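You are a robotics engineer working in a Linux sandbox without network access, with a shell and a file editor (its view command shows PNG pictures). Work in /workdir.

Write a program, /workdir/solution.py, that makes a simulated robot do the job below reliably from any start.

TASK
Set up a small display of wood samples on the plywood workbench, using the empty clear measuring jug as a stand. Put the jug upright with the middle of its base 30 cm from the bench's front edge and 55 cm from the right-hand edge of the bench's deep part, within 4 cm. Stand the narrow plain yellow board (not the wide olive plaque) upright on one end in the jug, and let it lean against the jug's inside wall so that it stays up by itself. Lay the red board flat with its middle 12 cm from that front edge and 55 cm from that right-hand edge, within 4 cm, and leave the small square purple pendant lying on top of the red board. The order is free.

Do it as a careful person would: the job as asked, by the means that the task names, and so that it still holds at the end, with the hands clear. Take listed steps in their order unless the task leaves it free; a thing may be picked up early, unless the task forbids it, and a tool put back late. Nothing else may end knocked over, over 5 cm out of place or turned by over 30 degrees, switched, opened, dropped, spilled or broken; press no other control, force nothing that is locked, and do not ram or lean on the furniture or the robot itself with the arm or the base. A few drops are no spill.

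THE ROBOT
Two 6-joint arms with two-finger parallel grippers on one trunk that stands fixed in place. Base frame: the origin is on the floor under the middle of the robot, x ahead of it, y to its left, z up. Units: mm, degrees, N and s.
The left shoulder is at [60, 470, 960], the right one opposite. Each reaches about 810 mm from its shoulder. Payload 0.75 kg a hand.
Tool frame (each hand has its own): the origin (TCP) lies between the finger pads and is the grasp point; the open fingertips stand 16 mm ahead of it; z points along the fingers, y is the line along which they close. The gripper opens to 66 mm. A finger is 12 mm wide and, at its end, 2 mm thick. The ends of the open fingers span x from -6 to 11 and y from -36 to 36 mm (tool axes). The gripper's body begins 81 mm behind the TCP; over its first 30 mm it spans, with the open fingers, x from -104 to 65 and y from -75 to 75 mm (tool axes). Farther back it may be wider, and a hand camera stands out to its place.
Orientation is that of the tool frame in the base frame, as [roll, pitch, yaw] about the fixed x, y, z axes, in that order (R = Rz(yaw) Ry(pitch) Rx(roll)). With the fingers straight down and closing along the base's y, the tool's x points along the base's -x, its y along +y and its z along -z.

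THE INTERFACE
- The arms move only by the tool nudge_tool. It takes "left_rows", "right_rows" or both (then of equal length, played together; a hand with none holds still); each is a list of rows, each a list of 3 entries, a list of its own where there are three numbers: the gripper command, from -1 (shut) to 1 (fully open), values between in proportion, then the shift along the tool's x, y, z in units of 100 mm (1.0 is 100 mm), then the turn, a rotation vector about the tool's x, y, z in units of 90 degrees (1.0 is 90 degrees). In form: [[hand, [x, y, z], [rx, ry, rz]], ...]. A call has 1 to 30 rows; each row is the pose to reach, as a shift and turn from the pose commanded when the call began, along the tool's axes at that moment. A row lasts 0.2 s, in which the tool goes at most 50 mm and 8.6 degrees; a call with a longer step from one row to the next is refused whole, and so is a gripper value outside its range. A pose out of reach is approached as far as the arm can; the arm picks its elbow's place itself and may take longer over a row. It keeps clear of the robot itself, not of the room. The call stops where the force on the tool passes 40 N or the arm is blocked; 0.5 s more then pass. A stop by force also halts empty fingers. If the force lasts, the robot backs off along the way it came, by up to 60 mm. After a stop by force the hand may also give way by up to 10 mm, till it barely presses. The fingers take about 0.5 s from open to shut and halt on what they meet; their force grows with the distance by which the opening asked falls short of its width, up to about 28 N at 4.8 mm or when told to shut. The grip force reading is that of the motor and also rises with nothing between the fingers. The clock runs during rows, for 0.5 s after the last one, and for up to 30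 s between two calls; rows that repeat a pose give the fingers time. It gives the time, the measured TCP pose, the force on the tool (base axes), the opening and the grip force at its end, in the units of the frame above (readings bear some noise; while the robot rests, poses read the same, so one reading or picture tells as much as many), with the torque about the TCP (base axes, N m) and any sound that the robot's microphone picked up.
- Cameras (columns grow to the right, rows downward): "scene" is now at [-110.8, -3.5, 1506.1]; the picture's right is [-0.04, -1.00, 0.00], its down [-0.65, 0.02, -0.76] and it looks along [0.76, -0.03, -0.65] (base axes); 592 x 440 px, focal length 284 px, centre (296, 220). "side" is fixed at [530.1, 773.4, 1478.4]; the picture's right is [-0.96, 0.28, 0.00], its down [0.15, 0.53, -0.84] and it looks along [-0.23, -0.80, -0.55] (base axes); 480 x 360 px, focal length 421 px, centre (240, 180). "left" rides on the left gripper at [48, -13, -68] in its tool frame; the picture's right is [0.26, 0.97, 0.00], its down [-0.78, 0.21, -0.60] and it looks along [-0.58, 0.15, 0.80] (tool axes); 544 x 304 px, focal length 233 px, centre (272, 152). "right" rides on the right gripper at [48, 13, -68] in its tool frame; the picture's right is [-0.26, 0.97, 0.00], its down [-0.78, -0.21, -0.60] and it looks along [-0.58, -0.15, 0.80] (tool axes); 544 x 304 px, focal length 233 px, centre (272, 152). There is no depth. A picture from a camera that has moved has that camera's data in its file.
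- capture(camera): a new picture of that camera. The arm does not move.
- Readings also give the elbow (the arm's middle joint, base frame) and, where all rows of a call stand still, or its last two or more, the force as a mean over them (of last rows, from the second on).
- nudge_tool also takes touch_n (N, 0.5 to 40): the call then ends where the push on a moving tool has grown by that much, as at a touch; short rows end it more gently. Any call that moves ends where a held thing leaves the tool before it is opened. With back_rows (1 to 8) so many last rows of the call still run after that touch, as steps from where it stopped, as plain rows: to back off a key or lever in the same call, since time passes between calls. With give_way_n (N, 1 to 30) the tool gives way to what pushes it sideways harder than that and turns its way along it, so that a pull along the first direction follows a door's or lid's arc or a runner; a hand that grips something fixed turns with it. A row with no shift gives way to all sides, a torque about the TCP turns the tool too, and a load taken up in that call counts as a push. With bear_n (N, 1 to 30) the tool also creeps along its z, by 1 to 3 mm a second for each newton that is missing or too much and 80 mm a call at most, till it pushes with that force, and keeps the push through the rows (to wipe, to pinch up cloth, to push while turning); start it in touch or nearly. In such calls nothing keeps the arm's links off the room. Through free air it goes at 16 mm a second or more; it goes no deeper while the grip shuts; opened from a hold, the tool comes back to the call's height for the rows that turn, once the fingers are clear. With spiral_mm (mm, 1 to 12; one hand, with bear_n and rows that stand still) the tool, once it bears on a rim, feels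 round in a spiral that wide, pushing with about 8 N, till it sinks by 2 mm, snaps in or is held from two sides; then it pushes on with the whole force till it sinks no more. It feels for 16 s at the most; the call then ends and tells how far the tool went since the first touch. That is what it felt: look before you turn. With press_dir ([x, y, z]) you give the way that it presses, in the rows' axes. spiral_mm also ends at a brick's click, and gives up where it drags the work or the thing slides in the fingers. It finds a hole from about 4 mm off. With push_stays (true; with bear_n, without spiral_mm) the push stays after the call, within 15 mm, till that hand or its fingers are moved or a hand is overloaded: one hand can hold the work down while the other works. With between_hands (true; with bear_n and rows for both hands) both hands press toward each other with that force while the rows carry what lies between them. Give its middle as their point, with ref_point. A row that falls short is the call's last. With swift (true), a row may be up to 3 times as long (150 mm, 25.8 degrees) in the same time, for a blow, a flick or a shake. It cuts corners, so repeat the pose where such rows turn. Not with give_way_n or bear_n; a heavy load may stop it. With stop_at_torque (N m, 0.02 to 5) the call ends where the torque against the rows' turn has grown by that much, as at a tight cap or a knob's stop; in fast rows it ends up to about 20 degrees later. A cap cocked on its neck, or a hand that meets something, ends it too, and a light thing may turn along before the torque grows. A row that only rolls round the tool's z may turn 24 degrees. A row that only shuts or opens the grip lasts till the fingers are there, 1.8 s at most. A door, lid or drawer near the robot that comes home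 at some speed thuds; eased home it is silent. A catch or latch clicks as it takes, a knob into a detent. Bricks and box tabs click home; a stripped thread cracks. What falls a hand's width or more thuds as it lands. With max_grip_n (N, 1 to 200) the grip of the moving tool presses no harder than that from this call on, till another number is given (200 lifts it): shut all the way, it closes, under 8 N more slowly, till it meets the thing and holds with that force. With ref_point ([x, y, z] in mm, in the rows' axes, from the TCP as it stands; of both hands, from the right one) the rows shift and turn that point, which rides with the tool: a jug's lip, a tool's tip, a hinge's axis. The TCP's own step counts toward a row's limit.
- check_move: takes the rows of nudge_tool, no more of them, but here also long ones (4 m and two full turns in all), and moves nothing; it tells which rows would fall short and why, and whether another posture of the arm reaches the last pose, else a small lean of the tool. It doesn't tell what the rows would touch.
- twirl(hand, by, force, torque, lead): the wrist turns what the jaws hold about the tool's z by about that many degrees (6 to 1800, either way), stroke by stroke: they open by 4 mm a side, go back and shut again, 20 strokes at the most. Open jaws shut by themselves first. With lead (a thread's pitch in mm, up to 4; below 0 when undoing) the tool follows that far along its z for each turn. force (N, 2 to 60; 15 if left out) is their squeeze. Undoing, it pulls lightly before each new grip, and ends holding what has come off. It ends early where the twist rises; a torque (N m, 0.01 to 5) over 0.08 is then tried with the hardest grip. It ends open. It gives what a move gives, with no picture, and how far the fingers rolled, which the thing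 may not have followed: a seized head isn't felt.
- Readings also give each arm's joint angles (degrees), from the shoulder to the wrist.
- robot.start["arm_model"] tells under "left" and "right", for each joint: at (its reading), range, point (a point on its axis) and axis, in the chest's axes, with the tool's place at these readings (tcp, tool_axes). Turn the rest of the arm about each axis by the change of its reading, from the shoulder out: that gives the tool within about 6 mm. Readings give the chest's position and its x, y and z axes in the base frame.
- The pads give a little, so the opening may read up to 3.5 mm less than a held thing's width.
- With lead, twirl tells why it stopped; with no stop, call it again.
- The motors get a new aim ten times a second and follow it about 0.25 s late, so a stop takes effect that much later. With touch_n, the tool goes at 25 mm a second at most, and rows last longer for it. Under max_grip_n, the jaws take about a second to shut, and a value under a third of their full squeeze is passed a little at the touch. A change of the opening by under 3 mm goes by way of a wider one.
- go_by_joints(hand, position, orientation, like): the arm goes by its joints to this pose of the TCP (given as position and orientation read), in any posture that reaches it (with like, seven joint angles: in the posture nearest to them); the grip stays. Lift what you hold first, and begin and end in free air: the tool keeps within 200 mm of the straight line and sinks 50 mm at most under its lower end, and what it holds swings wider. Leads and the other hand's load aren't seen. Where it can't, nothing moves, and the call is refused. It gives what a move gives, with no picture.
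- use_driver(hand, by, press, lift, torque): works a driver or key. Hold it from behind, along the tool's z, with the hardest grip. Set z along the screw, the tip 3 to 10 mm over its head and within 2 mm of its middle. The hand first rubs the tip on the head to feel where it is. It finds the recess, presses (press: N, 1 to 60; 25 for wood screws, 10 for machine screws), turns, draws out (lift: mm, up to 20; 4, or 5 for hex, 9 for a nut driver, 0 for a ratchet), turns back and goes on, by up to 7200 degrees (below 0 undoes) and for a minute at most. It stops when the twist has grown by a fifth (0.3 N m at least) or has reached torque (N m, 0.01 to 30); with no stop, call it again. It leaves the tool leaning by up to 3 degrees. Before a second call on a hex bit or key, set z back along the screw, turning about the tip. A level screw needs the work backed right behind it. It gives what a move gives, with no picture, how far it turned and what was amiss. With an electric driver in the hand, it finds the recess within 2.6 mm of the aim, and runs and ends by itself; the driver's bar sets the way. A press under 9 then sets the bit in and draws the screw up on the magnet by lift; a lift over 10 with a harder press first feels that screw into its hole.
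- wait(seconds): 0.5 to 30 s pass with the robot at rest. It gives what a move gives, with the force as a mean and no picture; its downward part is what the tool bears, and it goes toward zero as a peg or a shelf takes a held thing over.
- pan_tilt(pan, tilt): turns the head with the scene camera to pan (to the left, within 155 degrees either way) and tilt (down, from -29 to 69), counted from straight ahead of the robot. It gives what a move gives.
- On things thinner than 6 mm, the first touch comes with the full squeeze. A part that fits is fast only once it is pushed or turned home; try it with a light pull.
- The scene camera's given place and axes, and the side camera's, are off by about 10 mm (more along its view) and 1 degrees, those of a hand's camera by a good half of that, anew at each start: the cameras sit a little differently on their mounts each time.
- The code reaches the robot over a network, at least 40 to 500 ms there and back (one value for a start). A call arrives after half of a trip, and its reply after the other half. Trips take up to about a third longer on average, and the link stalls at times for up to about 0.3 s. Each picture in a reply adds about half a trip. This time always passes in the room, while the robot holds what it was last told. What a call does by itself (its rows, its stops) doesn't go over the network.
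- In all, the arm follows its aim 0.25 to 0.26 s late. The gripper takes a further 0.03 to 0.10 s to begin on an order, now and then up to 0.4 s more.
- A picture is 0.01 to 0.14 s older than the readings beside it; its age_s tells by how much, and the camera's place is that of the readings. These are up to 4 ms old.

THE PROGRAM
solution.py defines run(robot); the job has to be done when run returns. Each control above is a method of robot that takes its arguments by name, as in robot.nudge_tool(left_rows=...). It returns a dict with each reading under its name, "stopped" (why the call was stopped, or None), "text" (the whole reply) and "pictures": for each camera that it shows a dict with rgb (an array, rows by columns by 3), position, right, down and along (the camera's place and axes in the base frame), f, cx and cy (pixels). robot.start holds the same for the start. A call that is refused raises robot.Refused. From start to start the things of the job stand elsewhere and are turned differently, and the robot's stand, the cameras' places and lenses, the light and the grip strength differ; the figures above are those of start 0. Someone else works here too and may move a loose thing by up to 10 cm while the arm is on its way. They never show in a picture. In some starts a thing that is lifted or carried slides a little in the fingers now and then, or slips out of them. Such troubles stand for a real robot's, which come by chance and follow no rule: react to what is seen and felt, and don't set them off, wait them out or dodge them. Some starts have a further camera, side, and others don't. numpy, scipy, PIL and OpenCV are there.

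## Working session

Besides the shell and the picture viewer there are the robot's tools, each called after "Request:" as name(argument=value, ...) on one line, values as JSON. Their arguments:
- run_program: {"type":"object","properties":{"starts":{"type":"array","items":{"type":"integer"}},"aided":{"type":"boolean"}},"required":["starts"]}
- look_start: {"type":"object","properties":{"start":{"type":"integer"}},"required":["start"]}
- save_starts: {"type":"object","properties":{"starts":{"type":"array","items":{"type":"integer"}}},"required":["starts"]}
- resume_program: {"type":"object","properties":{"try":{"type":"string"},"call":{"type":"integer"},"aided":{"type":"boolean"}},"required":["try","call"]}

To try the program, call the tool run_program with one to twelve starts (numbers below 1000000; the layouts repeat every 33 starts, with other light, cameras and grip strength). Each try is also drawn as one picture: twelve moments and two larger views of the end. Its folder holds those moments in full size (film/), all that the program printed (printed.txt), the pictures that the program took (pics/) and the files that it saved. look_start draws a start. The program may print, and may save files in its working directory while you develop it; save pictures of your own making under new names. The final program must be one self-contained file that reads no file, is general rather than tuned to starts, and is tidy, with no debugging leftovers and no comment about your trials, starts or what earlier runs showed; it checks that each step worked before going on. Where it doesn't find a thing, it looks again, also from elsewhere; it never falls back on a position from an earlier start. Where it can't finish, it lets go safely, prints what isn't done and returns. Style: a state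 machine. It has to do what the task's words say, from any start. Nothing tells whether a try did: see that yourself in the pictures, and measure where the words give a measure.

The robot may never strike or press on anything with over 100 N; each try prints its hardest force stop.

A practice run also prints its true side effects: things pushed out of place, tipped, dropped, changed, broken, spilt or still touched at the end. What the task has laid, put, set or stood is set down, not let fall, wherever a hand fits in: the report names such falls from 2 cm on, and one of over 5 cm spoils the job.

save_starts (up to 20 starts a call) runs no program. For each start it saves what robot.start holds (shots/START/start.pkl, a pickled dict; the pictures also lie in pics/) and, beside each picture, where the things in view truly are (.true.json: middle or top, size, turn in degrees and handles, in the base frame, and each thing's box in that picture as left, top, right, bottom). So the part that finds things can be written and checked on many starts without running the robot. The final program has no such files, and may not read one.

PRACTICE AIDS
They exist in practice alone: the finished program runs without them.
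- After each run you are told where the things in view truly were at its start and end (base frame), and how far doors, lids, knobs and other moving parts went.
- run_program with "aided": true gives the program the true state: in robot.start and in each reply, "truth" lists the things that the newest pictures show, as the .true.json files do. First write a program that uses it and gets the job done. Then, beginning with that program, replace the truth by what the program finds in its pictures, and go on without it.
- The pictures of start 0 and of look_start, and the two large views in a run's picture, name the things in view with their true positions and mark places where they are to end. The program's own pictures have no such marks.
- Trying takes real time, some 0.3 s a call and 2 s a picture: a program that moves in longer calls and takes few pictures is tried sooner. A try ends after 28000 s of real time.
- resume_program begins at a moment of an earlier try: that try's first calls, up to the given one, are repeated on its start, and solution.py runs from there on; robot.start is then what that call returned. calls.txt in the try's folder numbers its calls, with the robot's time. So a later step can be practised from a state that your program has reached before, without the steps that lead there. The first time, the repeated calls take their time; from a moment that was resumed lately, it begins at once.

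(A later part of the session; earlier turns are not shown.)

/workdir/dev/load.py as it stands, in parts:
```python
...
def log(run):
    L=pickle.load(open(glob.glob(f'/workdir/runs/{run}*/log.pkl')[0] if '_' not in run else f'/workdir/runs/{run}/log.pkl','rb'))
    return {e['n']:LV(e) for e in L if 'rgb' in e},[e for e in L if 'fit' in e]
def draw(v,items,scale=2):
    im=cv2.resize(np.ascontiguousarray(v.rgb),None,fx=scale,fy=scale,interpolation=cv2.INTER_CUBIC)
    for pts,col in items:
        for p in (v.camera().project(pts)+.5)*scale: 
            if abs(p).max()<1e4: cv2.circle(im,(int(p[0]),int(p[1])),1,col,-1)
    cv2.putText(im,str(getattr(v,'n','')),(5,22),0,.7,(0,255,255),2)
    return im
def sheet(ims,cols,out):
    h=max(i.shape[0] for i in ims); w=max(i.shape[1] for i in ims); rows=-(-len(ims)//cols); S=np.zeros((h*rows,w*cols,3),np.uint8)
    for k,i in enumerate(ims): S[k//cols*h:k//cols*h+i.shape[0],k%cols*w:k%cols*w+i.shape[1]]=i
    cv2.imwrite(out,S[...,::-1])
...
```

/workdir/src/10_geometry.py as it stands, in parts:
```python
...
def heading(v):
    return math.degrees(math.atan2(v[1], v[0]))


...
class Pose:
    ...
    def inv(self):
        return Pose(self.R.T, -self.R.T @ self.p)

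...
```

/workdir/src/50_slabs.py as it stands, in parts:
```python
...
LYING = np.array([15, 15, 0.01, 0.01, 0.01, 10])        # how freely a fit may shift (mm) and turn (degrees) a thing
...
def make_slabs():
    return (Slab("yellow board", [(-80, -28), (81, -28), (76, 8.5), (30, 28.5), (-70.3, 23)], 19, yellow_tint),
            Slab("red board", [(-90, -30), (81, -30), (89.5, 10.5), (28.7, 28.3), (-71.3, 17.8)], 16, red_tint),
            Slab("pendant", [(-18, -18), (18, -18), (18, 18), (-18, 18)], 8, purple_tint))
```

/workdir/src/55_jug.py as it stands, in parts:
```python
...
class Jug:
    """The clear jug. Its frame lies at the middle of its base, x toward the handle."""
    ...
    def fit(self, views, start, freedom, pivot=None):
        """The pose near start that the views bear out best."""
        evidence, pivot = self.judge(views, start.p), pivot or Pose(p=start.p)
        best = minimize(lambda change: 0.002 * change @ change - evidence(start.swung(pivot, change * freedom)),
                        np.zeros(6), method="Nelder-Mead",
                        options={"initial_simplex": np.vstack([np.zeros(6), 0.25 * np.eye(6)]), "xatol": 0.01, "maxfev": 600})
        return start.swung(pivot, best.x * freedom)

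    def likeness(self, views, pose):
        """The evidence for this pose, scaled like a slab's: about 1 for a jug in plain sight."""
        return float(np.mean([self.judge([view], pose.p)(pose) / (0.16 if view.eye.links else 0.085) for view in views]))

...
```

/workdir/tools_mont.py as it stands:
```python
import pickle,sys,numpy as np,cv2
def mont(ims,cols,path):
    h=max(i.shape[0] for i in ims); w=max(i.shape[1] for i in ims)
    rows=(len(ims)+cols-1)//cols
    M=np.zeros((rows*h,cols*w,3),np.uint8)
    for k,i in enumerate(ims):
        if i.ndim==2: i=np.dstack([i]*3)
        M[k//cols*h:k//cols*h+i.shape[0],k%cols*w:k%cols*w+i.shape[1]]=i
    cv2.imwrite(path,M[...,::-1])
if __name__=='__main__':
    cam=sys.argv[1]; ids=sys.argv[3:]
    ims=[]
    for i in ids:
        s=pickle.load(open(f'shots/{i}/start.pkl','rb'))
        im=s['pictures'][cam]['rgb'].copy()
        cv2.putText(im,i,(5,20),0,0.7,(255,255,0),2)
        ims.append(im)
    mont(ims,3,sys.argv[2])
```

Request:
run_program(starts=[3,7,9,10], aided=true)

```text
start 3: the program ran to its end; ended at 1249 s after 557 calls; force stops 0; side effects: none; picture: runs/015_start3/film.png
truly, at the start (base frame, mm): measuring jug middle [530.0, 106.0, 962.0], turned -90.0 degrees; workbench top [640.0, 112.0, 900.0], turned -90.0 degrees; yellow hardwood offcut middle [483.0, -214.0, 909.0], turned 0.0 degrees; red hardwood offcut middle [370.0, -364.0, 908.0], turned 29.0 degrees; purple pendant blank middle [406.0, 269.0, 904.0], turned -109.0 degrees; blue six-sided coaster middle [615.0, 480.0, 905.0], turned -75.0 degrees
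truly, at the end (base frame, mm): measuring jug middle [584.0, -16.0, 962.0], turned -82.0 degrees; workbench top [640.0, 112.0, 900.0], turned -90.0 degrees; yellow hardwood offcut middle [580.0, -17.0, 979.0], turned 130.0 degrees; red hardwood offcut middle [397.0, 11.0, 908.0], turned 62.0 degrees; purple pendant blank middle [395.0, 11.0, 920.0], turned -119.0 degrees; blue six-sided coaster middle [615.0, 480.0, 905.0], turned -75.0 degrees; round amber coaster middle [605.0, 685.0, 905.0], turned -20.0 degrees
truly, parts that move: blue scale tare button slides from 0 (shut) to 2 (open) mm: -0 at the start, -0 to -0 on the way, -0 at the end; pink scale power button slides from 0 (shut) to 2 (open) mm: -0 at the start, -0 to -0 on the way, -0 at the end
1
   down 415 [-1.5  0.1 -0.2] [0.9, 1.8, 5.9]
[423 t983] choose jug
[430 t1004] choose yellow board
choose: the yellow board is not where it was thought to be
[430 t1004] recover yellow board
[432 t1004] choose yellow board
   track yellow board 439 head 0.81 shift 10 hid 0.00 [589.7 -18.5 970.6] yaw 116 up [-0.99, -0.11, -0.04] TRUE [580.0, -17.0, 979.0] yaw 130.0 tilt 90
[439 t1028] choose red board
   plan red board right hold [ 0.9 -2.3 12.6] [0.37, 0.02, -0.93] goal [389.5  11.5 907.6] yaw 70 up [0.0, 0.0, 1.0]
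   track yellow board 460 head 0.82 shift 10 hid 0.00 [589.7 -18.7 970.6] yaw 117 up [-0.99, -0.12, -0.03] TRUE [580.0, -17.0, 979.0] yaw 130.0 tilt 90
   track jug 464 head 0.57 shift 104 hid 0.51 [516.  -89.8 899.6] yaw 13 up [-0.0, 0.0, 1.0] TRUE [582.0, -2.0, 900.0] yaw -82.0 tilt 0
   track yellow board 464 head 0.78 shift 166 hid 0.45 [733.3 -24.3 909.1] yaw 175 up [0.0, 0.0, 1.0] TRUE [580.0, -17.0, 979.0] yaw 130.0 tilt 90
   watch: moved 464 ['jug', 'yellow board']
   track jug 468 head 0.16 shift 8 hid 0.47 [520.9 -96.4 899.6] yaw 12 up [-0.0, 0.0, 1.0] TRUE [582.0, -2.0, 900.0] yaw -82.0 tilt 0
   down 479 [-0.4  0.3 -1.3] [2.9, 2.7, 6.4]
   track jug 488 head 1.07 shift 103 hid 0.00 [573.8  -4.9 899.6] yaw -82 up [0.0, 0.0, 1.0] TRUE [582.0, -2.0, 900.0] yaw -82.0 tilt 0
   watch: moved 488 ['jug']
[488 t1109] choose jug
[501 t1143] choose yellow board
choose: the yellow board is not where it was thought to be
[501 t1143] recover yellow board
[503 t1143] choose yellow board
[510 t1163] choose pendant
   plan pendant left hold [ 0.   4.7 13.6] [-0.0, -0.37, -0.93] goal [386.2   8.7 919.6] yaw 0 up [0.0, 0.0, 1.0]
   track yellow board 532 head 0.81 shift 9 hid 0.00 [585.2 -18.3 973.6] yaw 114 up [-0.99, -0.11, -0.04] TRUE [580.0, -17.0, 979.0] yaw 130.0 tilt 90
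   down 548 [ 1.6 -0.   1.7] [4.3, -7.4, 10.3]
   track yellow board 557 head 0.81 shift 9 hid 0.00 [585.2 -18.2 973.4] yaw 116 up [-0.99, -0.11, -0.04] TRUE [580.0, -17.0, 979.0] yaw 130.0 tilt 90
The display is set up.
END calls 557 t 1248.5 setbacks 8 cpu 244
    jug [574.   -3.9 899.6] yaw -78 up [-0.0, -0.0, 1.0] TRUE [582.0, -2.0, 900.0] yaw -82.0 tilt 0
    yellow board [577.7 -16.4 977.3] yaw 128 up [-0.99, -0.15, -0.0] TRUE [580.0, -17.0, 979.0] yaw 130.0 tilt 90
    red board [386.2   8.7 907.6] yaw 60 up [-0.0, 0.0, 1.0] TRUE [397.0, 11.0, 908.0] yaw 62.0 tilt 0
    pendant [387.8   9.  919.6] yaw 15 up [-0.0, -0.0, 1.0] TRUE [395.0, 11.0, 920.0] yaw -119.0 tilt 0

start 7: the program ran to its end; ended at 2061 s after 902 calls; force stops 0; side effects: none; picture: runs/015_start7/film.png
truly, at the start (base frame, mm): measuring jug middle [480.0, 256.0, 962.0], turned -90.0 degrees; workbench top [590.0, 263.0, 900.0], turned -90.0 degrees; yellow hardwood offcut middle [594.0, 39.0, 909.0], turned 6.0 degrees; red hardwood offcut middle [366.0, -247.0, 908.0], turned -37.0 degrees; purple pendant blank middle [370.0, 373.0, 904.0], turned 38.0 degrees; blue six-sided coaster middle [565.0, 630.0, 905.0], turned -75.0 degrees
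truly, at the end (base frame, mm): measuring jug middle [540.0, 161.0, 962.0], turned -38.0 degrees; workbench top [590.0, 263.0, 900.0], turned -90.0 degrees; yellow hardwood offcut middle [519.0, 162.0, 979.0], turned 34.0 degrees; red hardwood offcut middle [335.0, 169.0, 908.0], turned -89.0 degrees; purple pendant blank middle [338.0, 172.0, 920.0], turned 13.0 degrees; blue six-sided coaster middle [565.0, 630.0, 905.0], turned -75.0 degrees
truly, parts that move: blue scale tare button slides from 0 (shut) to 2 (open) mm: -0 at the start, -0 to -0 on the way, -0 at the end; pink scale power button slides from 0 (shut) to 2 (open) mm: -0 at the start, -0 to -0 on the way, -0 at the end
 -38.0 tilt 0
   track yellow board 817 head 0.51 shift 7 hid 0.34 [527.5 166.7 972.5] yaw 34 up [-0.98, -0.18, 0.02] TRUE [519.0, 162.0, 979.0] yaw 34.0 tilt 90
   watch: moved 817 ['jug']
carry: the pendant cannot be set down as it is held
[817 t1842] recover pendant
   track jug 822 head 0.04 shift 22 hid 0.00 [380.8 144.3 899.7] yaw -113 up [0.0, 0.0, 1.0] TRUE [529.0, 170.0, 900.0] yaw -38.0 tilt 0
   track yellow board 822 head 0.74 shift 9 hid 0.00 [529.3 167.7 972.5] yaw 36 up [-0.98, -0.18, 0.02] TRUE [519.0, 162.0, 979.0] yaw 34.0 tilt 90
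   watch: moved 822 ['jug']
   track jug 826 head 0.06 shift 24 hid 0.00 [378.  145.1 899.7] yaw -112 up [0.0, -0.0, 1.0] TRUE [529.0, 170.0, 900.0] yaw -38.0 tilt 0
   track yellow board 826 head 0.73 shift 10 hid 0.00 [530.2 168.1 972.5] yaw 36 up [-0.98, -0.18, 0.02] TRUE [519.0, 162.0, 979.0] yaw 34.0 tilt 90
   down 838 [-0.9  0.9 -0.1] [1.1, -0.7, 7.3]
   track jug 846 head 0.05 shift 25 hid 0.00 [378.2 148.5 899.7] yaw -112 up [0.0, 0.0, 1.0] TRUE [529.0, 170.0, 900.0] yaw -38.0 tilt 0
   track yellow board 846 head 0.72 shift 9 hid 0.00 [530.  168.  972.5] yaw 36 up [-0.98, -0.18, 0.02] TRUE [519.0, 162.0, 979.0] yaw 34.0 tilt 90
[846 t1908] choose pendant
   examine 854 left 0.67 [526.5 172.2 899.7] yaw 102 up [-0.0, 0.0, 1.0] TRUE [529.0, 170.0, 900.0] yaw -38.0 tilt 0
choose: there is no way to move the jug
[854 t1938] recover jug
[859 t1965] choose pendant
   plan pendant left hold [ 0.  3. 14.] [-0.0, 0.0, -1.0] goal [341.8 167.9 919.7] yaw -30 up [0.0, 0.0, 1.0]
   track jug 882 head 0.19 shift 3 hid 0.53 [526.3 168.9 899.7] yaw 103 up [0.0, 0.0, 1.0] TRUE [529.0, 170.0, 900.0] yaw -38.0 tilt 0
   track yellow board 882 head 0.49 shift 4 hid 0.27 [522.  165.  971.1] yaw 94 up [-1.0, -0.02, 0.05] TRUE [519.0, 162.0, 979.0] yaw 34.0 tilt 90
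   down 893 [ 0.3 -0.3  1.7] [0.2, 1.7, 5.9]
   track pendant 898 hand 0.92 shift 8 hid 0.00 [336.1 172.8 919.7] yaw -31 up [-0.0, 0.0, 1.0] TRUE [338.0, 172.0, 920.0] yaw 13.0 tilt 0
The display is set up.
END calls 902 t 2060.0 setbacks 11 cpu 444
    jug [526.5 172.2 899.7] yaw 102 up [-0.0, 0.0, 1.0] TRUE [529.0, 170.0, 900.0] yaw -38.0 tilt 0
    yellow board [522.9 161.9 972.5] yaw 39 up [-0.98, -0.18, 0.02] TRUE [519.0, 162.0, 979.0] yaw 34.0 tilt 90
    red board [341.8 167.9 907.7] yaw -90 up [-0.0, -0.0, 1.0] TRUE [335.0, 169.0, 908.0] yaw -89.0 tilt 0
    pendant [336.1 172.8 919.7] yaw -31 up [-0.0, 0.0, 1.0] TRUE [338.0, 172.0, 920.0] yaw 13.0 tilt 0

start 9: the program ran to its end; ended at 887 s after 468 calls; force stops 0; side effects: none; picture: runs/015_start9/film.png
truly, at the start (base frame, mm): measuring jug middle [480.0, 56.0, 962.0], turned -90.0 degrees; workbench top [590.0, 63.0, 900.0], turned -90.0 degrees; yellow hardwood offcut middle [345.0, -130.0, 909.0], turned -103.0 degrees; red hardwood offcut middle [448.0, -359.0, 908.0], turned 61.0 degrees; purple pendant blank middle [374.0, 147.0, 904.0], turned -115.0 degrees; blue six-sided coaster middle [565.0, 430.0, 905.0], turned -75.0 degrees; round amber coaster middle [555.0, 635.0, 905.0], turned -20.0 degrees
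truly, at the end (base frame, mm): measuring jug middle [531.0, -53.0, 962.0], turned -88.0 degrees; workbench top [590.0, 63.0, 900.0], turned -90.0 degrees; yellow hardwood offcut middle [530.0, -56.0, 979.0], turned 148.0 degrees; red hardwood offcut middle [358.0, -37.0, 908.0], turned 91.0 degrees; purple pendant blank middle [354.0, -34.0, 920.0], turned -120.0 degrees; blue six-sided coaster middle [565.0, 430.0, 905.0], turned -75.0 degrees; round amber coaster middle [555.0, 635.0, 905.0], turned -20.0 degrees
truly, parts that move: blue scale tare button slides from 0 (shut) to 2 (open) mm: -0 at the start, -0 to -0 on the way, -0 at the end; pink scale power button slides from 0 (shut) to 2 (open) mm: -0 at the start, -0 to -0 on the way, -0 at the end
nnot be set down as it is held
[257 t522] recover yellow board
   down 271 [-0.5 -0.6 -0.4] [0.9, 3.6, 5.5]
[280 t553] choose yellow board
   plan yellow board right hold [-64.7  -2.3   8.1] [0.37, 0.01, -0.93] goal [527.8 -61.9 984.3] yaw 93 up [-0.97, -0.05, -0.22]
   down 328 [-0.8 -0.6  0.1] [2.4, 2.1, 3.7]
[337 t638] choose red board
   plan red board right hold [ 1.9 -2.3 11.7] [0.21, 0.01, -0.98] goal [349.9 -39.6 907.8] yaw 89 up [0.0, 0.0, 1.0]
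   STOP 359 stopped in row 13 (right hand): the held thing left the tool; the commanded pose is now the measured one [22.2, 9.5, 0.0, 89.7, 6.8, 71.8, -48.7]
carry: the right arm stopped in row 13 (right hand): the held thing left the tool; the commanded pose is now the measured one
[360 t679] recover red board
   track red board 366 head 0.89 shift 45 hid 0.00 [ 449.7 -336.   907.8] yaw 54 up [-0.0, 0.0, 1.0] TRUE [455.0, -333.0, 908.0] yaw 56.0 tilt 0
   watch: moved 366 ['red board']
[366 t688] choose red board
   plan red board right hold [-4.  -2.6 10.1] [0.21, 0.01, -0.98] goal [349.9 -39.6 907.8] yaw 89 up [0.0, 0.0, 1.0]
   track yellow board 389 head 0.61 shift 171 hid 0.41 [689.9 -83.  926.6] yaw 162 up [0.05, -1.0, 0.0] TRUE [530.0, -56.0, 979.0] yaw 148.0 tilt 90
   watch: moved 389 ['yellow board']
   track jug 393 head 0.47 shift 6 hid 0.52 [533.5 -50.1 899.8] yaw -73 up [0.0, 0.0, 1.0] TRUE [531.0, -39.0, 900.0] yaw -88.0 tilt 0
   down 405 [ 1.5 -1.3  0. ] [3.0, 4.6, 8.1]
   track yellow board 414 head 0.93 shift 182 hid 0.00 [517.6 -59.7 979. ] yaw 43 up [-1.0, -0.03, 0.08] TRUE [530.0, -56.0, 979.0] yaw 148.0 tilt 90
   watch: moved 414 ['yellow board']
[414 t782] choose yellow board
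[421 t805] choose pendant
   plan pendant left hold [-0.   4.7 13.6] [0.0, -0.37, -0.93] goal [352.  -38.6 919.8] yaw 15 up [0.0, 0.0, 1.0]
   track yellow board 441 head 0.85 shift 8 hid 0.00 [538.3 -63.8 976.2] yaw 134 up [-1.0, -0.09, -0.03] TRUE [530.0, -56.0, 979.0] yaw 148.0 tilt 90
   down 459 [ 0.5 -0.6  2.1] [-4.6, 7.5, 4.9]
The display is set up.
END calls 468 t 886.8 setbacks 4 cpu 158
    jug [531.2 -44.1 899.8] yaw -88 up [0.0, 0.0, 1.0] TRUE [531.0, -39.0, 900.0] yaw -88.0 tilt 0
    yellow board [531.2 -63.9 980.5] yaw 155 up [-1.0, -0.08, 0.01] TRUE [530.0, -56.0, 979.0] yaw 148.0 tilt 90
    red board [352.  -38.6 907.8] yaw 88 up [0.0, -0.0, 1.0] TRUE [358.0, -37.0, 908.0] yaw 91.0 tilt 0
    pendant [353.6 -38.9 919.8] yaw 15 up [-0.0, -0.0, 1.0] TRUE [354.0, -34.0, 920.0] yaw -120.0 tilt 0

start 10: the program ran to its end; ended at 769 s after 391 calls; force stops 0; side effects: none; picture: runs/015_start10/film.png
truly, at the start (base frame, mm): measuring jug middle [480.0, 56.0, 962.0], turned -90.0 degrees; workbench top [590.0, 62.0, 900.0], turned -90.0 degrees; yellow hardwood offcut middle [564.0, -246.0, 909.0], turned -83.0 degrees; red hardwood offcut middle [368.0, -236.0, 908.0], turned -58.0 degrees; purple pendant blank middle [322.0, 250.0, 904.0], turned 102.0 degrees; blue six-sided coaster middle [565.0, 430.0, 905.0], turned -75.0 degrees; round amber coaster middle [555.0, 635.0, 905.0], turned -20.0 degrees
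truly, at the end (base frame, mm): measuring jug middle [530.0, -50.0, 962.0], turned -90.0 degrees; workbench top [590.0, 62.0, 900.0], turned -90.0 degrees; yellow hardwood offcut middle [533.0, -53.0, 980.0], turned 159.0 degrees; red hardwood offcut middle [346.0, -39.0, 908.0], turned -88.0 degrees; purple pendant blank middle [350.0, -39.0, 920.0], turned 90.0 degrees; blue six-sided coaster middle [565.0, 430.0, 905.0], turned -75.0 degrees; round amber coaster middle [555.0, 635.0, 905.0], turned -20.0 degrees
truly, parts that move: blue scale tare button slides from 0 (shut) to 2 (open) mm: -0 at the start, -0 to -0 on the way, -0 at the end; pink scale power button slides from 0 (shut) to 2 (open) mm: -0 at the start, -0 to -0 on the way, -0 at the end
.04] TRUE [533.0, -53.0, 980.0] yaw 159.0 tilt 90
   watch: moved 257 ['jug']
carry: the red board cannot be set down as it is held
[257 t533] recover red board
   track jug 262 head 1.22 shift 124 hid 0.02 [528.  -33.2 898.4] yaw -88 up [-0.0, -0.0, 1.0] TRUE [530.0, -36.0, 900.0] yaw -90.0 tilt 0
   watch: moved 262 ['jug']
   down 276 [-1.7  0.2 -0.2] [1.1, -0.4, 8.2]
   track yellow board 285 head 0.85 shift 9 hid 0.00 [538.7 -49.3 975.7] yaw 142 up [-1.0, -0.05, -0.02] TRUE [533.0, -53.0, 980.0] yaw 159.0 tilt 90
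[285 t579] choose jug
[292 t597] choose red board
   plan red board right hold [-1.9 -2.5 11.7] [-0.21, -0.01, -0.98] goal [347.8 -33.5 906.4] yaw -89 up [0.0, 0.0, 1.0]
   track jug 317 head 0.40 shift 3 hid 0.55 [528.9 -36.1 898.4] yaw -83 up [-0.0, -0.0, 1.0] TRUE [530.0, -36.0, 900.0] yaw -90.0 tilt 0
   track yellow board 317 head 0.48 shift 4 hid 0.49 [531.6 -48.1 977. ] yaw 159 up [-0.99, -0.17, -0.01] TRUE [533.0, -53.0, 980.0] yaw 159.0 tilt 90
   down 327 [-0.5 -1.6 -0.1] [0.3, 2.2, 5.4]
[336 t666] choose pendant
   plan pendant left hold [-0.  -0.9 16.6] [0.0, -0.37, -0.93] goal [347.6 -37.6 918.4] yaw 30 up [0.0, 0.0, 1.0]
   track jug 360 head 0.94 shift 74 hid 0.45 [486.6 -93.1 898.4] yaw 29 up [0.0, -0.0, 1.0] TRUE [530.0, -36.0, 900.0] yaw -90.0 tilt 0
   track yellow board 360 head 0.39 shift 6 hid 0.49 [532.6 -50.1 976.6] yaw 176 up [-0.99, -0.12, 0.04] TRUE [533.0, -53.0, 980.0] yaw 159.0 tilt 90
   watch: moved 360 ['jug']
   track yellow board 364 head 0.42 shift 6 hid 0.49 [532.5 -50.1 976.6] yaw 176 up [-0.99, -0.12, 0.04] TRUE [533.0, -53.0, 980.0] yaw 159.0 tilt 90
   down 375 [-0.3  0.8  0.7] [0.0, 1.3, 3.6]
   track jug 384 head 1.22 shift 73 hid 0.00 [528.1 -33.1 898.4] yaw -88 up [-0.0, -0.0, 1.0] TRUE [530.0, -36.0, 900.0] yaw -90.0 tilt 0
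   track yellow board 384 head 0.85 shift 9 hid 0.00 [538.7 -49.4 976. ] yaw 127 up [-1.0, -0.03, -0.02] TRUE [533.0, -53.0, 980.0] yaw 159.0 tilt 90
   watch: moved 384 ['jug']
[384 t742] choose jug
The display is set up.
END calls 391 t 768.6 setbacks 1 cpu 129
    jug [528.9 -33.2 898.4] yaw -86 up [0.0, 0.0, 1.0] TRUE [530.0, -36.0, 900.0] yaw -90.0 tilt 0
    yellow board [531.  -44.  976.6] yaw 174 up [-0.99, -0.12, 0.04] TRUE [533.0, -53.0, 980.0] yaw 159.0 tilt 90
    red board [347.6 -37.6 906.4] yaw -90 up [0.0, -0.0, 1.0] TRUE [346.0, -39.0, 908.0] yaw -88.0 tilt 0
    pendant [347.4 -37.  918.4] yaw 45 up [-0.0, -0.0, 1.0] TRUE [350.0, -39.0, 920.0] yaw 90.0 tilt 0
```

```bash
cd /workdir; cat > dev/sh.sh <<'E'
for d in "$@"; do echo "== $d"; grep -v -e '   track' -e '   down' -e '^    [a-z]' $d/printed.txt | sed -e 's/ up \[[^]]*\]//; s/the commanded pose is now the measured one//; s/\.0\b//g' | cut -c1-${W:-150}; done
E
bash dev/sh.sh runs/015_start3 runs/015_start7 runs/015_start9 | head -190
```

```text
== runs/015_start3
[79 t213] choose jug
   plan jug left hold [  2.8 -48.9 116.9] [0.74, 0.19, -0.64] goal [569.5  11.5 899.6] yaw -70
[124 t307] choose yellow board
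   plan yellow board right hold [-58.1  -2.2  10.2] [0.21, 0.01, -0.98] goal [558.5  -7.1 984.1] yaw 23
   confirm FAIL 135 0.65 [ 476.  -215.8  909.1] yaw -0 TRUE [396, -203, 909] yaw 0 tilt 0
grip: the yellow board is no longer where it was
[135 t328] recover yellow board
   watch: moved 141 ['yellow board']
[141 t338] choose yellow board
   plan yellow board right hold [-64.7  -2.3   8.1] [0.37, 0.01, -0.93] goal [569.9 -21.1 984.1] yaw 83
[199 t440] choose red board
   plan red board right hold [ 0.9 -2.3 12.6] [0.37, 0.02, -0.93] goal [389.5  11.5 907.6] yaw 70
   watch: moved 223 ['jug', 'yellow board']
carry: the red board cannot be set down as it is held
[223 t483] recover red board
   hold 227 0.99 w 54.5 [ 5.5  0.1 -4.5] [-0.2  0.3 -0.3] est [463.4 -90.1 930.8] yaw -0 TRUE [469, -90, 933] yaw 2 tilt 1
   watch: moved 228 ['jug']
   hold 231 1.00 w 53.9 [ 8.1  0.1 -6.6] [-0.2  0.1 -0.2] est [402.2 -89.1 931.7] yaw 0 TRUE [409, -89, 933] yaw 2 tilt 0
[251 t539] choose jug
[258 t560] choose yellow board
choose: the yellow board is not where it was thought to be
[282 t671] recover yellow board
[290 t696] choose yellow board
[297 t718] choose red board
   plan red board right hold [ 0.9 -2.3 12.6] [0.37, 0.02, -0.93] goal [389.5  11.5 907.6] yaw 70
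   watch: moved 318 ['jug', 'yellow board']
carry: the red board cannot be set down as it is held
[318 t759] recover red board
   hold 322 0.99 w 54.2 [ 6.3  0.1 -5.6] [-0.2 -0.1 -0.2] est [ 401.9 -228.8  930.5] yaw 29 TRUE [410, -230, 932] yaw 31 tilt 0
   watch: moved 323 ['jug']
   hold 326 0.99 w 54.2 [ 6.4  0.1 -5.6] [-0.2 -0.1 -0.2] est [ 399.1 -158.2  932.7] yaw -0 TRUE [406, -159, 934] yaw 2 tilt 0
[345 t815] choose jug
[358 t852] choose yellow board
choose: the yellow board is not where it was thought to be
[358 t852] recover yellow board
[365 t876] choose yellow board
[372 t891] choose red board
   plan red board right hold [ 0.9 -2.3 12.6] [0.37, 0.02, -0.93] goal [389.5  11.5 907.6] yaw 70
   watch: moved 396 ['jug', 'yellow board']
carry: the red board cannot be set down as it is held
[396 t930] recover red board
   hold 400 1.00 w 54 [ 8.5  0.2 -8. ] [-0.1 -0.3 -0.3] est [ 405.4 -157.1  929.7] yaw 29 TRUE [413, -158, 931] yaw 31 tilt 0
   watch: moved 401 ['jug']
   hold 404 0.99 w 54 [ 8.9  0.2 -8.2] [-0.  -0.4 -0.4] est [ 397.4 -159.4  927.5] yaw 30 TRUE [405, -160, 929] yaw 32 tilt 1
[423 t983] choose jug
[430 t1004] choose yellow board
choose: the yellow board is not where it was thought to be
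[430 t1004] recover yellow board
[432 t1004] choose yellow board
[439 t1028] choose red board
   plan red board right hold [ 0.9 -2.3 12.6] [0.37, 0.02, -0.93] goal [389.5  11.5 907.6] yaw 70
   watch: moved 464 ['jug', 'yellow board']
   watch: moved 488 ['jug']
[488 t1109] choose jug
[501 t1143] choose yellow board
choose: the yellow board is not where it was thought to be
[501 t1143] recover yellow board
[503 t1143] choose yellow board
[510 t1163] choose pendant
   plan pendant left hold [ 0.   4.7 13.6] [-0, -0.37, -0.93] goal [386.2   8.7 919.6] yaw 0
The display is set up.
END calls 557 t 1248.5 setbacks 8 cpu 244
== runs/015_start7
[81 t243] choose jug
   plan yellow board left hold [-35.7  -0.6  16.2] [0.62, -0.11, -0.78] goal [536.9  66.2 909.2] yaw 0
   confirm FAIL 105 0.96 [587.8  43.3 909.2] yaw 8 TRUE [594, 39, 909] yaw 6 tilt 0
grip: the yellow board is no longer where it was
[105 t316] recover yellow board
[112 t331] choose jug
   plan yellow board left hold [-35.7  -0.6  16.2] [0.62, -0.11, -0.78] goal [536.9  66.2 909.2] yaw 0
   watch: moved 144 ['jug']
[166 t446] choose jug
choose: the jug is not where it was thought to be
[179 t477] recover jug
[185 t489] choose jug
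   plan jug left hold [-21.1 -44.  115.3] [0.41, -0.06, -0.91] goal [526.1 166.1 899.7] yaw -40
[225 t562] choose yellow board
   plan yellow board left hold [-35.7  -2.5  16.2] [0.61, 0.14, -0.78] goal [416.9  65.1 909.2] yaw 0
   confirm FAIL 243 0.96 [526.1  64.  909.2] yaw 1 TRUE [533, 61, 909] yaw -1 tilt 0
grip: the yellow board is no longer where it was
[243 t607] recover yellow board
[250 t622] choose yellow board
   plan yellow board left hold [-60.7  -3.1  16.2] [0.61, 0.14, -0.78] goal [416.9  65.1 909.2] yaw 0
   watch: moved 274 ['jug']
carry: the yellow board cannot be set down as it is held
[274 t674] recover yellow board
carry: the yellow board cannot be set down as it is held
[274 t674] recover yellow board
   watch: moved 301 ['jug']
[301 t717] choose jug
[308 t733] choose yellow board
   plan yellow board left hold [-60.7  -3.1  16.2] [0.61, 0.14, -0.78] goal [416.9  65.1 909.2] yaw 0
   watch: moved 334 ['jug']
   watch: moved 339 ['jug']
[364 t843] choose jug
[371 t858] choose yellow board
   plan yellow board left hold [-58.1  -2.2  10.2] [0.21, 0.01, -0.98] goal [532.3 156.5 984.2] yaw 97
[427 t968] choose red board
   plan red board right hold [-1.9 -2.5 11.7] [-0.21, -0.01, -0.98] goal [297.6  -5.9 907.7] yaw -90
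[477 t1073] choose red board
   plan red board left hold [ 1.9 -2.3 11.7] [0.21, 0.01, -0.98] goal [346.1 164.5 907.7] yaw -89
   watch: moved 505 ['jug']
carry: the red board cannot be set down as it is held
[505 t1133] recover red board
   watch: moved 510 ['yellow board']
   watch: moved 533 ['jug']
[533 t1193] choose jug
   examine 541 left 0.58 [526.4 172.3 899.7] yaw -20 TRUE [529, 170, 900] yaw -38 tilt 0
[544 t1218] choose yellow board
[551 t1236] choose red board
   plan red board left hold [ 1.9 -2.3 11.7] [0.21, 0.01, -0.98] goal [346.1 164.5 907.7] yaw -89
   watch: moved 581 ['jug']
carry: the red board cannot be set down as it is held
[581 t1299] recover red board
   watch: moved 586 ['jug']
   watch: moved 591 ['jug']
[615 t1388] choose jug
[622 t1403] choose red board
   plan red board left hold [ 1.9 -2.3 11.7] [0.21, 0.01, -0.98] goal [346.1 164.5 907.7] yaw -89
[668 t1494] choose pendant
   plan pendant left hold [-0. -3. 14.] [0, -0, -1] goal [341.8 167.9 919.7] yaw -30
   watch: moved 690 ['jug']
carry: the pendant cannot be set down as it is held
[690 t1546] recover pendant
   watch: moved 695 ['jug']
   watch: moved 699 ['jug']
[721 t1614] choose jug
[728 t1633] choose pendant
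   plan pendant left hold [ 0. -3. 14.] [-0, 0, -1] goal [341.8 167.9 919.7] yaw -30
   watch: moved 753 ['jug']
carry: the pendant cannot be set down as it is held
[753 t1688] recover pendant
   watch: moved 758 ['jug']
[780 t1751] choose jug
[796 t1793] choose pendant
   plan pendant left hold [-0. -3. 14.] [0, 0, -1] goal [341.8 167.9 919.7] yaw -30
   watch: moved 817 ['jug']
carry: the pendant cannot be set down as it is held
[817 t1842] recover pendant
   watch: moved 822 ['jug']
[846 t1908] choose pendant
   examine 854 left 0.67 [526.5 172.2 899.7] yaw 102 TRUE [529, 170, 900] yaw -38 tilt 0
choose: there is no way to move the jug
[854 t1938] recover jug
[859 t1965] choose pendant
   plan pendant left hold [ 0.  3. 14.] [-0, 0, -1] goal [341.8 167.9 919.7] yaw -30
The display is set up.
END calls 902 t 2060 setbacks 11 cpu 444
== runs/015_start9
[80 t212] choose jug
   plan jug right hold [ 82.8   0.  102.5] [-0.81, 0, -0.59] goal [529.8 -42.8 899.8] yaw -90
[123 t298] choose yellow board
   plan yellow board right hold [-63.   -2.3   8.5] [-0, -0, -1] goal [512.9 -41.4 984.3] yaw 13
lift: the jug is no longer where it was
[142 t324] recover yellow board
   watch: moved 146 ['jug']
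[169 t365] choose jug
   plan jug right hold [ 82.8   0.  102.5] [-0.81, 0, -0.59] goal [529.8 -42.8 899.8] yaw -90
[211 t431] choose yellow board
   plan yellow board right hold [-58.1  -2.2  10.2] [0.21, 0.01, -0.98] goal [530.9 -62.2 984.3] yaw 103
lift: the yellow board is not in the fingers (they are 0 mm apart)
[228 t470] recover yellow board
   watch: moved 235 ['yellow board']
[235 t486] choose yellow board
   plan yellow board right hold [-64.   -2.3   8.6] [0.21, 0.01, -0.98] goal [513.  -43.9 984.3] yaw 13
carry: the yellow board cannot be set down as it is held
[257 t522] recover yellow board
[280 t553] choose yellow board
   plan yellow board right hold [-64.7  -2.3   8.1] [0.37, 0.01, -0.93] goal [527.8 -61.9 984.3] yaw 93
[337 t638] choose red board
   plan red board right hold [ 1.9 -2.3 11.7] [0.21, 0.01, -0.98] goal [349.9 -39.6 907.8] yaw 89
   STOP 359 stopped in row 13 (right hand): the held thing left the tool;  [22.2, 9.5, 0, 89.7, 6.8, 71.8, -48.7]
carry: the right arm stopped in row 13 (right hand): the held thing left the tool; 
[360 t679] recover red board
   watch: moved 366 ['red board']
[366 t688] choose red board
   plan red board right hold [-4.  -2.6 10.1] [0.21, 0.01, -0.98] goal [349.9 -39.6 907.8] yaw 89
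   watch: moved 389 ['yellow board']
   watch: moved 414 ['yellow board']
[414 t782] choose yellow board
[421 t805] choose pendant
   plan pendant left hold [-0.   4.7 13.6] [0, -0.37, -0.93] goal [352.  -38.6 919.8] yaw 15
The display is set up.
END calls 468 t 886.8 setbacks 4 cpu 158
```

```bash
cd /workdir; sed -n '1,22p' runs/015_start9/printed.txt | cut -c1-200; grep -n -e 'track jug 14[0-9]' -e 'track jug 27[0-9]' -e 'track jug 33[0-9]' runs/015_start7/printed.txt | cut -c1-190; python - <<'E'
exec(open('dev/load.py').read())
J=Jug(); Y,R,Pn=make_slabs()
V,_=log('015_start9'); print([n for n in V if 120<n<260])
V7,_=log('015_start7'); print([n for n in V7 if 85<n<185])
V3,_=log('015_start3'); print([n for n in V3 if 250<n<290])
E
```

```text
[80 t212] choose jug
   plan jug right hold [ 82.8   0.  102.5] [-0.81, 0.0, -0.59] goal [529.8 -42.8 899.8] yaw -90 up [0.0, 0.0, 1.0]
   down 115 [-0.8  1.1 -0.8] [3.3, 0.4, 4.7]
[123 t298] choose yellow board
   plan yellow board right hold [-63.   -2.3   8.5] [-0.0, -0.0, -1.0] goal [512.9 -41.4 984.3] yaw 13 up [-0.97, -0.05, -0.22]
   track jug 142 head 1.02 shift 121 hid 0.61 [ 487.2 -154.9  899.8] yaw -7 up [-0.0, 0.0, 1.0] TRUE [531.0, -36.0, 900.0] yaw -90.0 tilt 0
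lift: the jug is no longer where it was
[142 t324] recover yellow board
   track jug 146 head 1.04 shift 120 hid 0.27 [530.8 -42.8 899.8] yaw -90 up [-0.0, -0.0, 1.0] TRUE [531.0, -36.0, 900.0] yaw -90.0 tilt 0
   watch: moved 146 ['jug']
   down 160 [-0.7 -1.  -1.2] [0.8, -0.5, 3.1]
[169 t365] choose jug
   plan jug right hold [ 82.8   0.  102.5] [-0.81, 0.0, -0.59] goal [529.8 -42.8 899.8] yaw -90 up [0.0, 0.0, 1.0]
   down 203 [ 0.2 -1.5  0.2] [4.1, 0.4, 4.3]
[211 t431] choose yellow board
   plan yellow board right hold [-58.1  -2.2  10.2] [0.21, 0.01, -0.98] goal [530.9 -62.2 984.3] yaw 103 up [-0.97, -0.05, -0.22]
lift: the yellow board is not in the fingers (they are 0 mm apart)
[228 t470] recover yellow board
   track yellow board 235 head 0.92 shift 25 hid 0.00 [ 340.5 -205.9  927.8] yaw -92 up [0.0, 1.0, 0.0] TRUE [358.0, -206.0, 909.0] yaw -90.0 tilt 0
   watch: moved 235 ['yellow board']
[235 t486] choose yellow board
   plan yellow board right hold [-64.   -2.3   8.6] [0.21, 0.01, -0.98] goal [513.  -43.9 984.3] yaw 13 up [-0.97, -0.05, -0.22]
9:   track jug 144 head 0.84 shift 154 hid 0.35 [602.  364.3 899.7] yaw 49 up [0.0, -0.0, 1.0] TRUE [480.0, 270.0, 900.0] yaw -90.0 tilt 0
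27:   track jug 274 head 0.75 shift 126 hid 0.18 [487.8  52.8 899.7] yaw -0 up [-0.0, 0.0, 1.0] TRUE [529.0, 170.0, 900.0] yaw -38.0 tilt 0
39:   track jug 334 head 0.78 shift 137 hid 0.17 [438.9  67.3 899.7] yaw 64 up [-0.0, 0.0, 1.0] TRUE [529.0, 170.0, 900.0] yaw -38.0 tilt 0
41:   track jug 339 head 0.85 shift 137 hid 0.43 [528.5 171.1 899.7] yaw -22 up [-0.0, 0.0, 1.0] TRUE [529.0, 170.0, 900.0] yaw -38.0 tilt 0
[123, 126, 127, 130, 136, 141, 142, 145, 146, 149, 150, 165, 169, 172, 173, 177, 181, 189, 191, 208, 211, 214, 215, 219, 224, 235, 238, 239, 243, 251, 256, 257]
[90, 91, 97, 105, 112, 115, 116, 122, 123, 130, 138, 143, 144, 148, 149, 163, 166, 169, 170, 174, 175, 178, 179, 184]
[251, 254, 255, 258, 264, 265, 273, 274, 281, 282, 289]
```

```bash
cd /workdir; python - <<'E'
exec(open('dev/load.py').read())
J=Jug(); Y,R,Pn=make_slabs()
V,_=log('015_start9');V7,_=log('015_start7');V3,_=log('015_start3')
def d(v,held=False):
    p=v.tool@v.hold.inv() if held else v.poses['yellow board']
    return draw(v,[(p(Y.skin),(0,255,0))],1.4)
sheet([d(V7[97]),d(V7[105]),d(V7[123]),d(V7[130]),d(V[224]),d(V[256],1)],2,'v/a.png')
for n in (91,97,105,116,123,130):
    v=V7[n]; p=Y.fit([v],v.poses['yellow board'],LYING); print(n,v.poses['yellow board'].p,p.p,heading(p.R[:,0]),Y.likeness([v],p),v.tool and v.tool.p)
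E
sed -n '222,232p;250,258p' runs/015_start9/calls.txt; sed -n '22,28p' runs/015_start9/printed.txt | cut -c1-200
```

```text
91 [596.76  43.28 909.19] [596.64  43.33 909.19] 6.534119750506009 0.8899025321006775 None
97 [594.62  43.9  909.19] [587.84  43.3  909.19] 7.516581644927932 0.960333526134491 [532.2   38.63 980.77]
105 [587.84  43.3  909.19] [593.94  43.67 909.19] 7.379643349105261 0.9584539532661438 [540.86  37.26 957.37]
116 [587.84  43.3  909.19] [596.61  43.46 909.19] 6.558680426063312 0.8937612175941467 None
123 [587.84  43.3  909.19] [596.68  43.56 909.19] 6.592699154449876 0.8774505853652954 None
130 [593.79  43.55 909.19] [588.74  42.81 909.19] 7.3344999387365215 0.9623538851737976 [531.99  38.66 980.57]
222 462.3 s nudge_tool
223 463.4 s wait
224 463.5 s capture
225 465.9 s nudge_tool
226 466.7 s nudge_tool
227 468.2 s nudge_tool
228 470.5 s nudge_tool
229 471.7 s nudge_tool
230 473.9 s nudge_tool
231 474.7 s nudge_tool
232 481.4 s nudge_tool
250 515.4 s wait
251 515.4 s capture
252 517.8 s nudge_tool
253 519.3 s nudge_tool
254 521.1 s nudge_tool
255 522.2 s wait
256 522.3 s capture
257 522.5 s capture
258 526.3 s nudge_tool
   plan yellow board right hold [-64.   -2.3   8.6] [0.21, 0.01, -0.98] goal [513.  -43.9 984.3] yaw 13 up [-0.97, -0.05, -0.22]
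carry: the yellow board cannot be set down as it is held
[257 t522] recover yellow board
   down 271 [-0.5 -0.6 -0.4] [0.9, 3.6, 5.5]
[280 t553] choose yellow board
   plan yellow board right hold [-64.7  -2.3   8.1] [0.37, 0.01, -0.93] goal [527.8 -61.9 984.3] yaw 93 up [-0.97, -0.05, -0.22]
   down 328 [-0.8 -0.6  0.1] [2.4, 2.1, 3.7]
```

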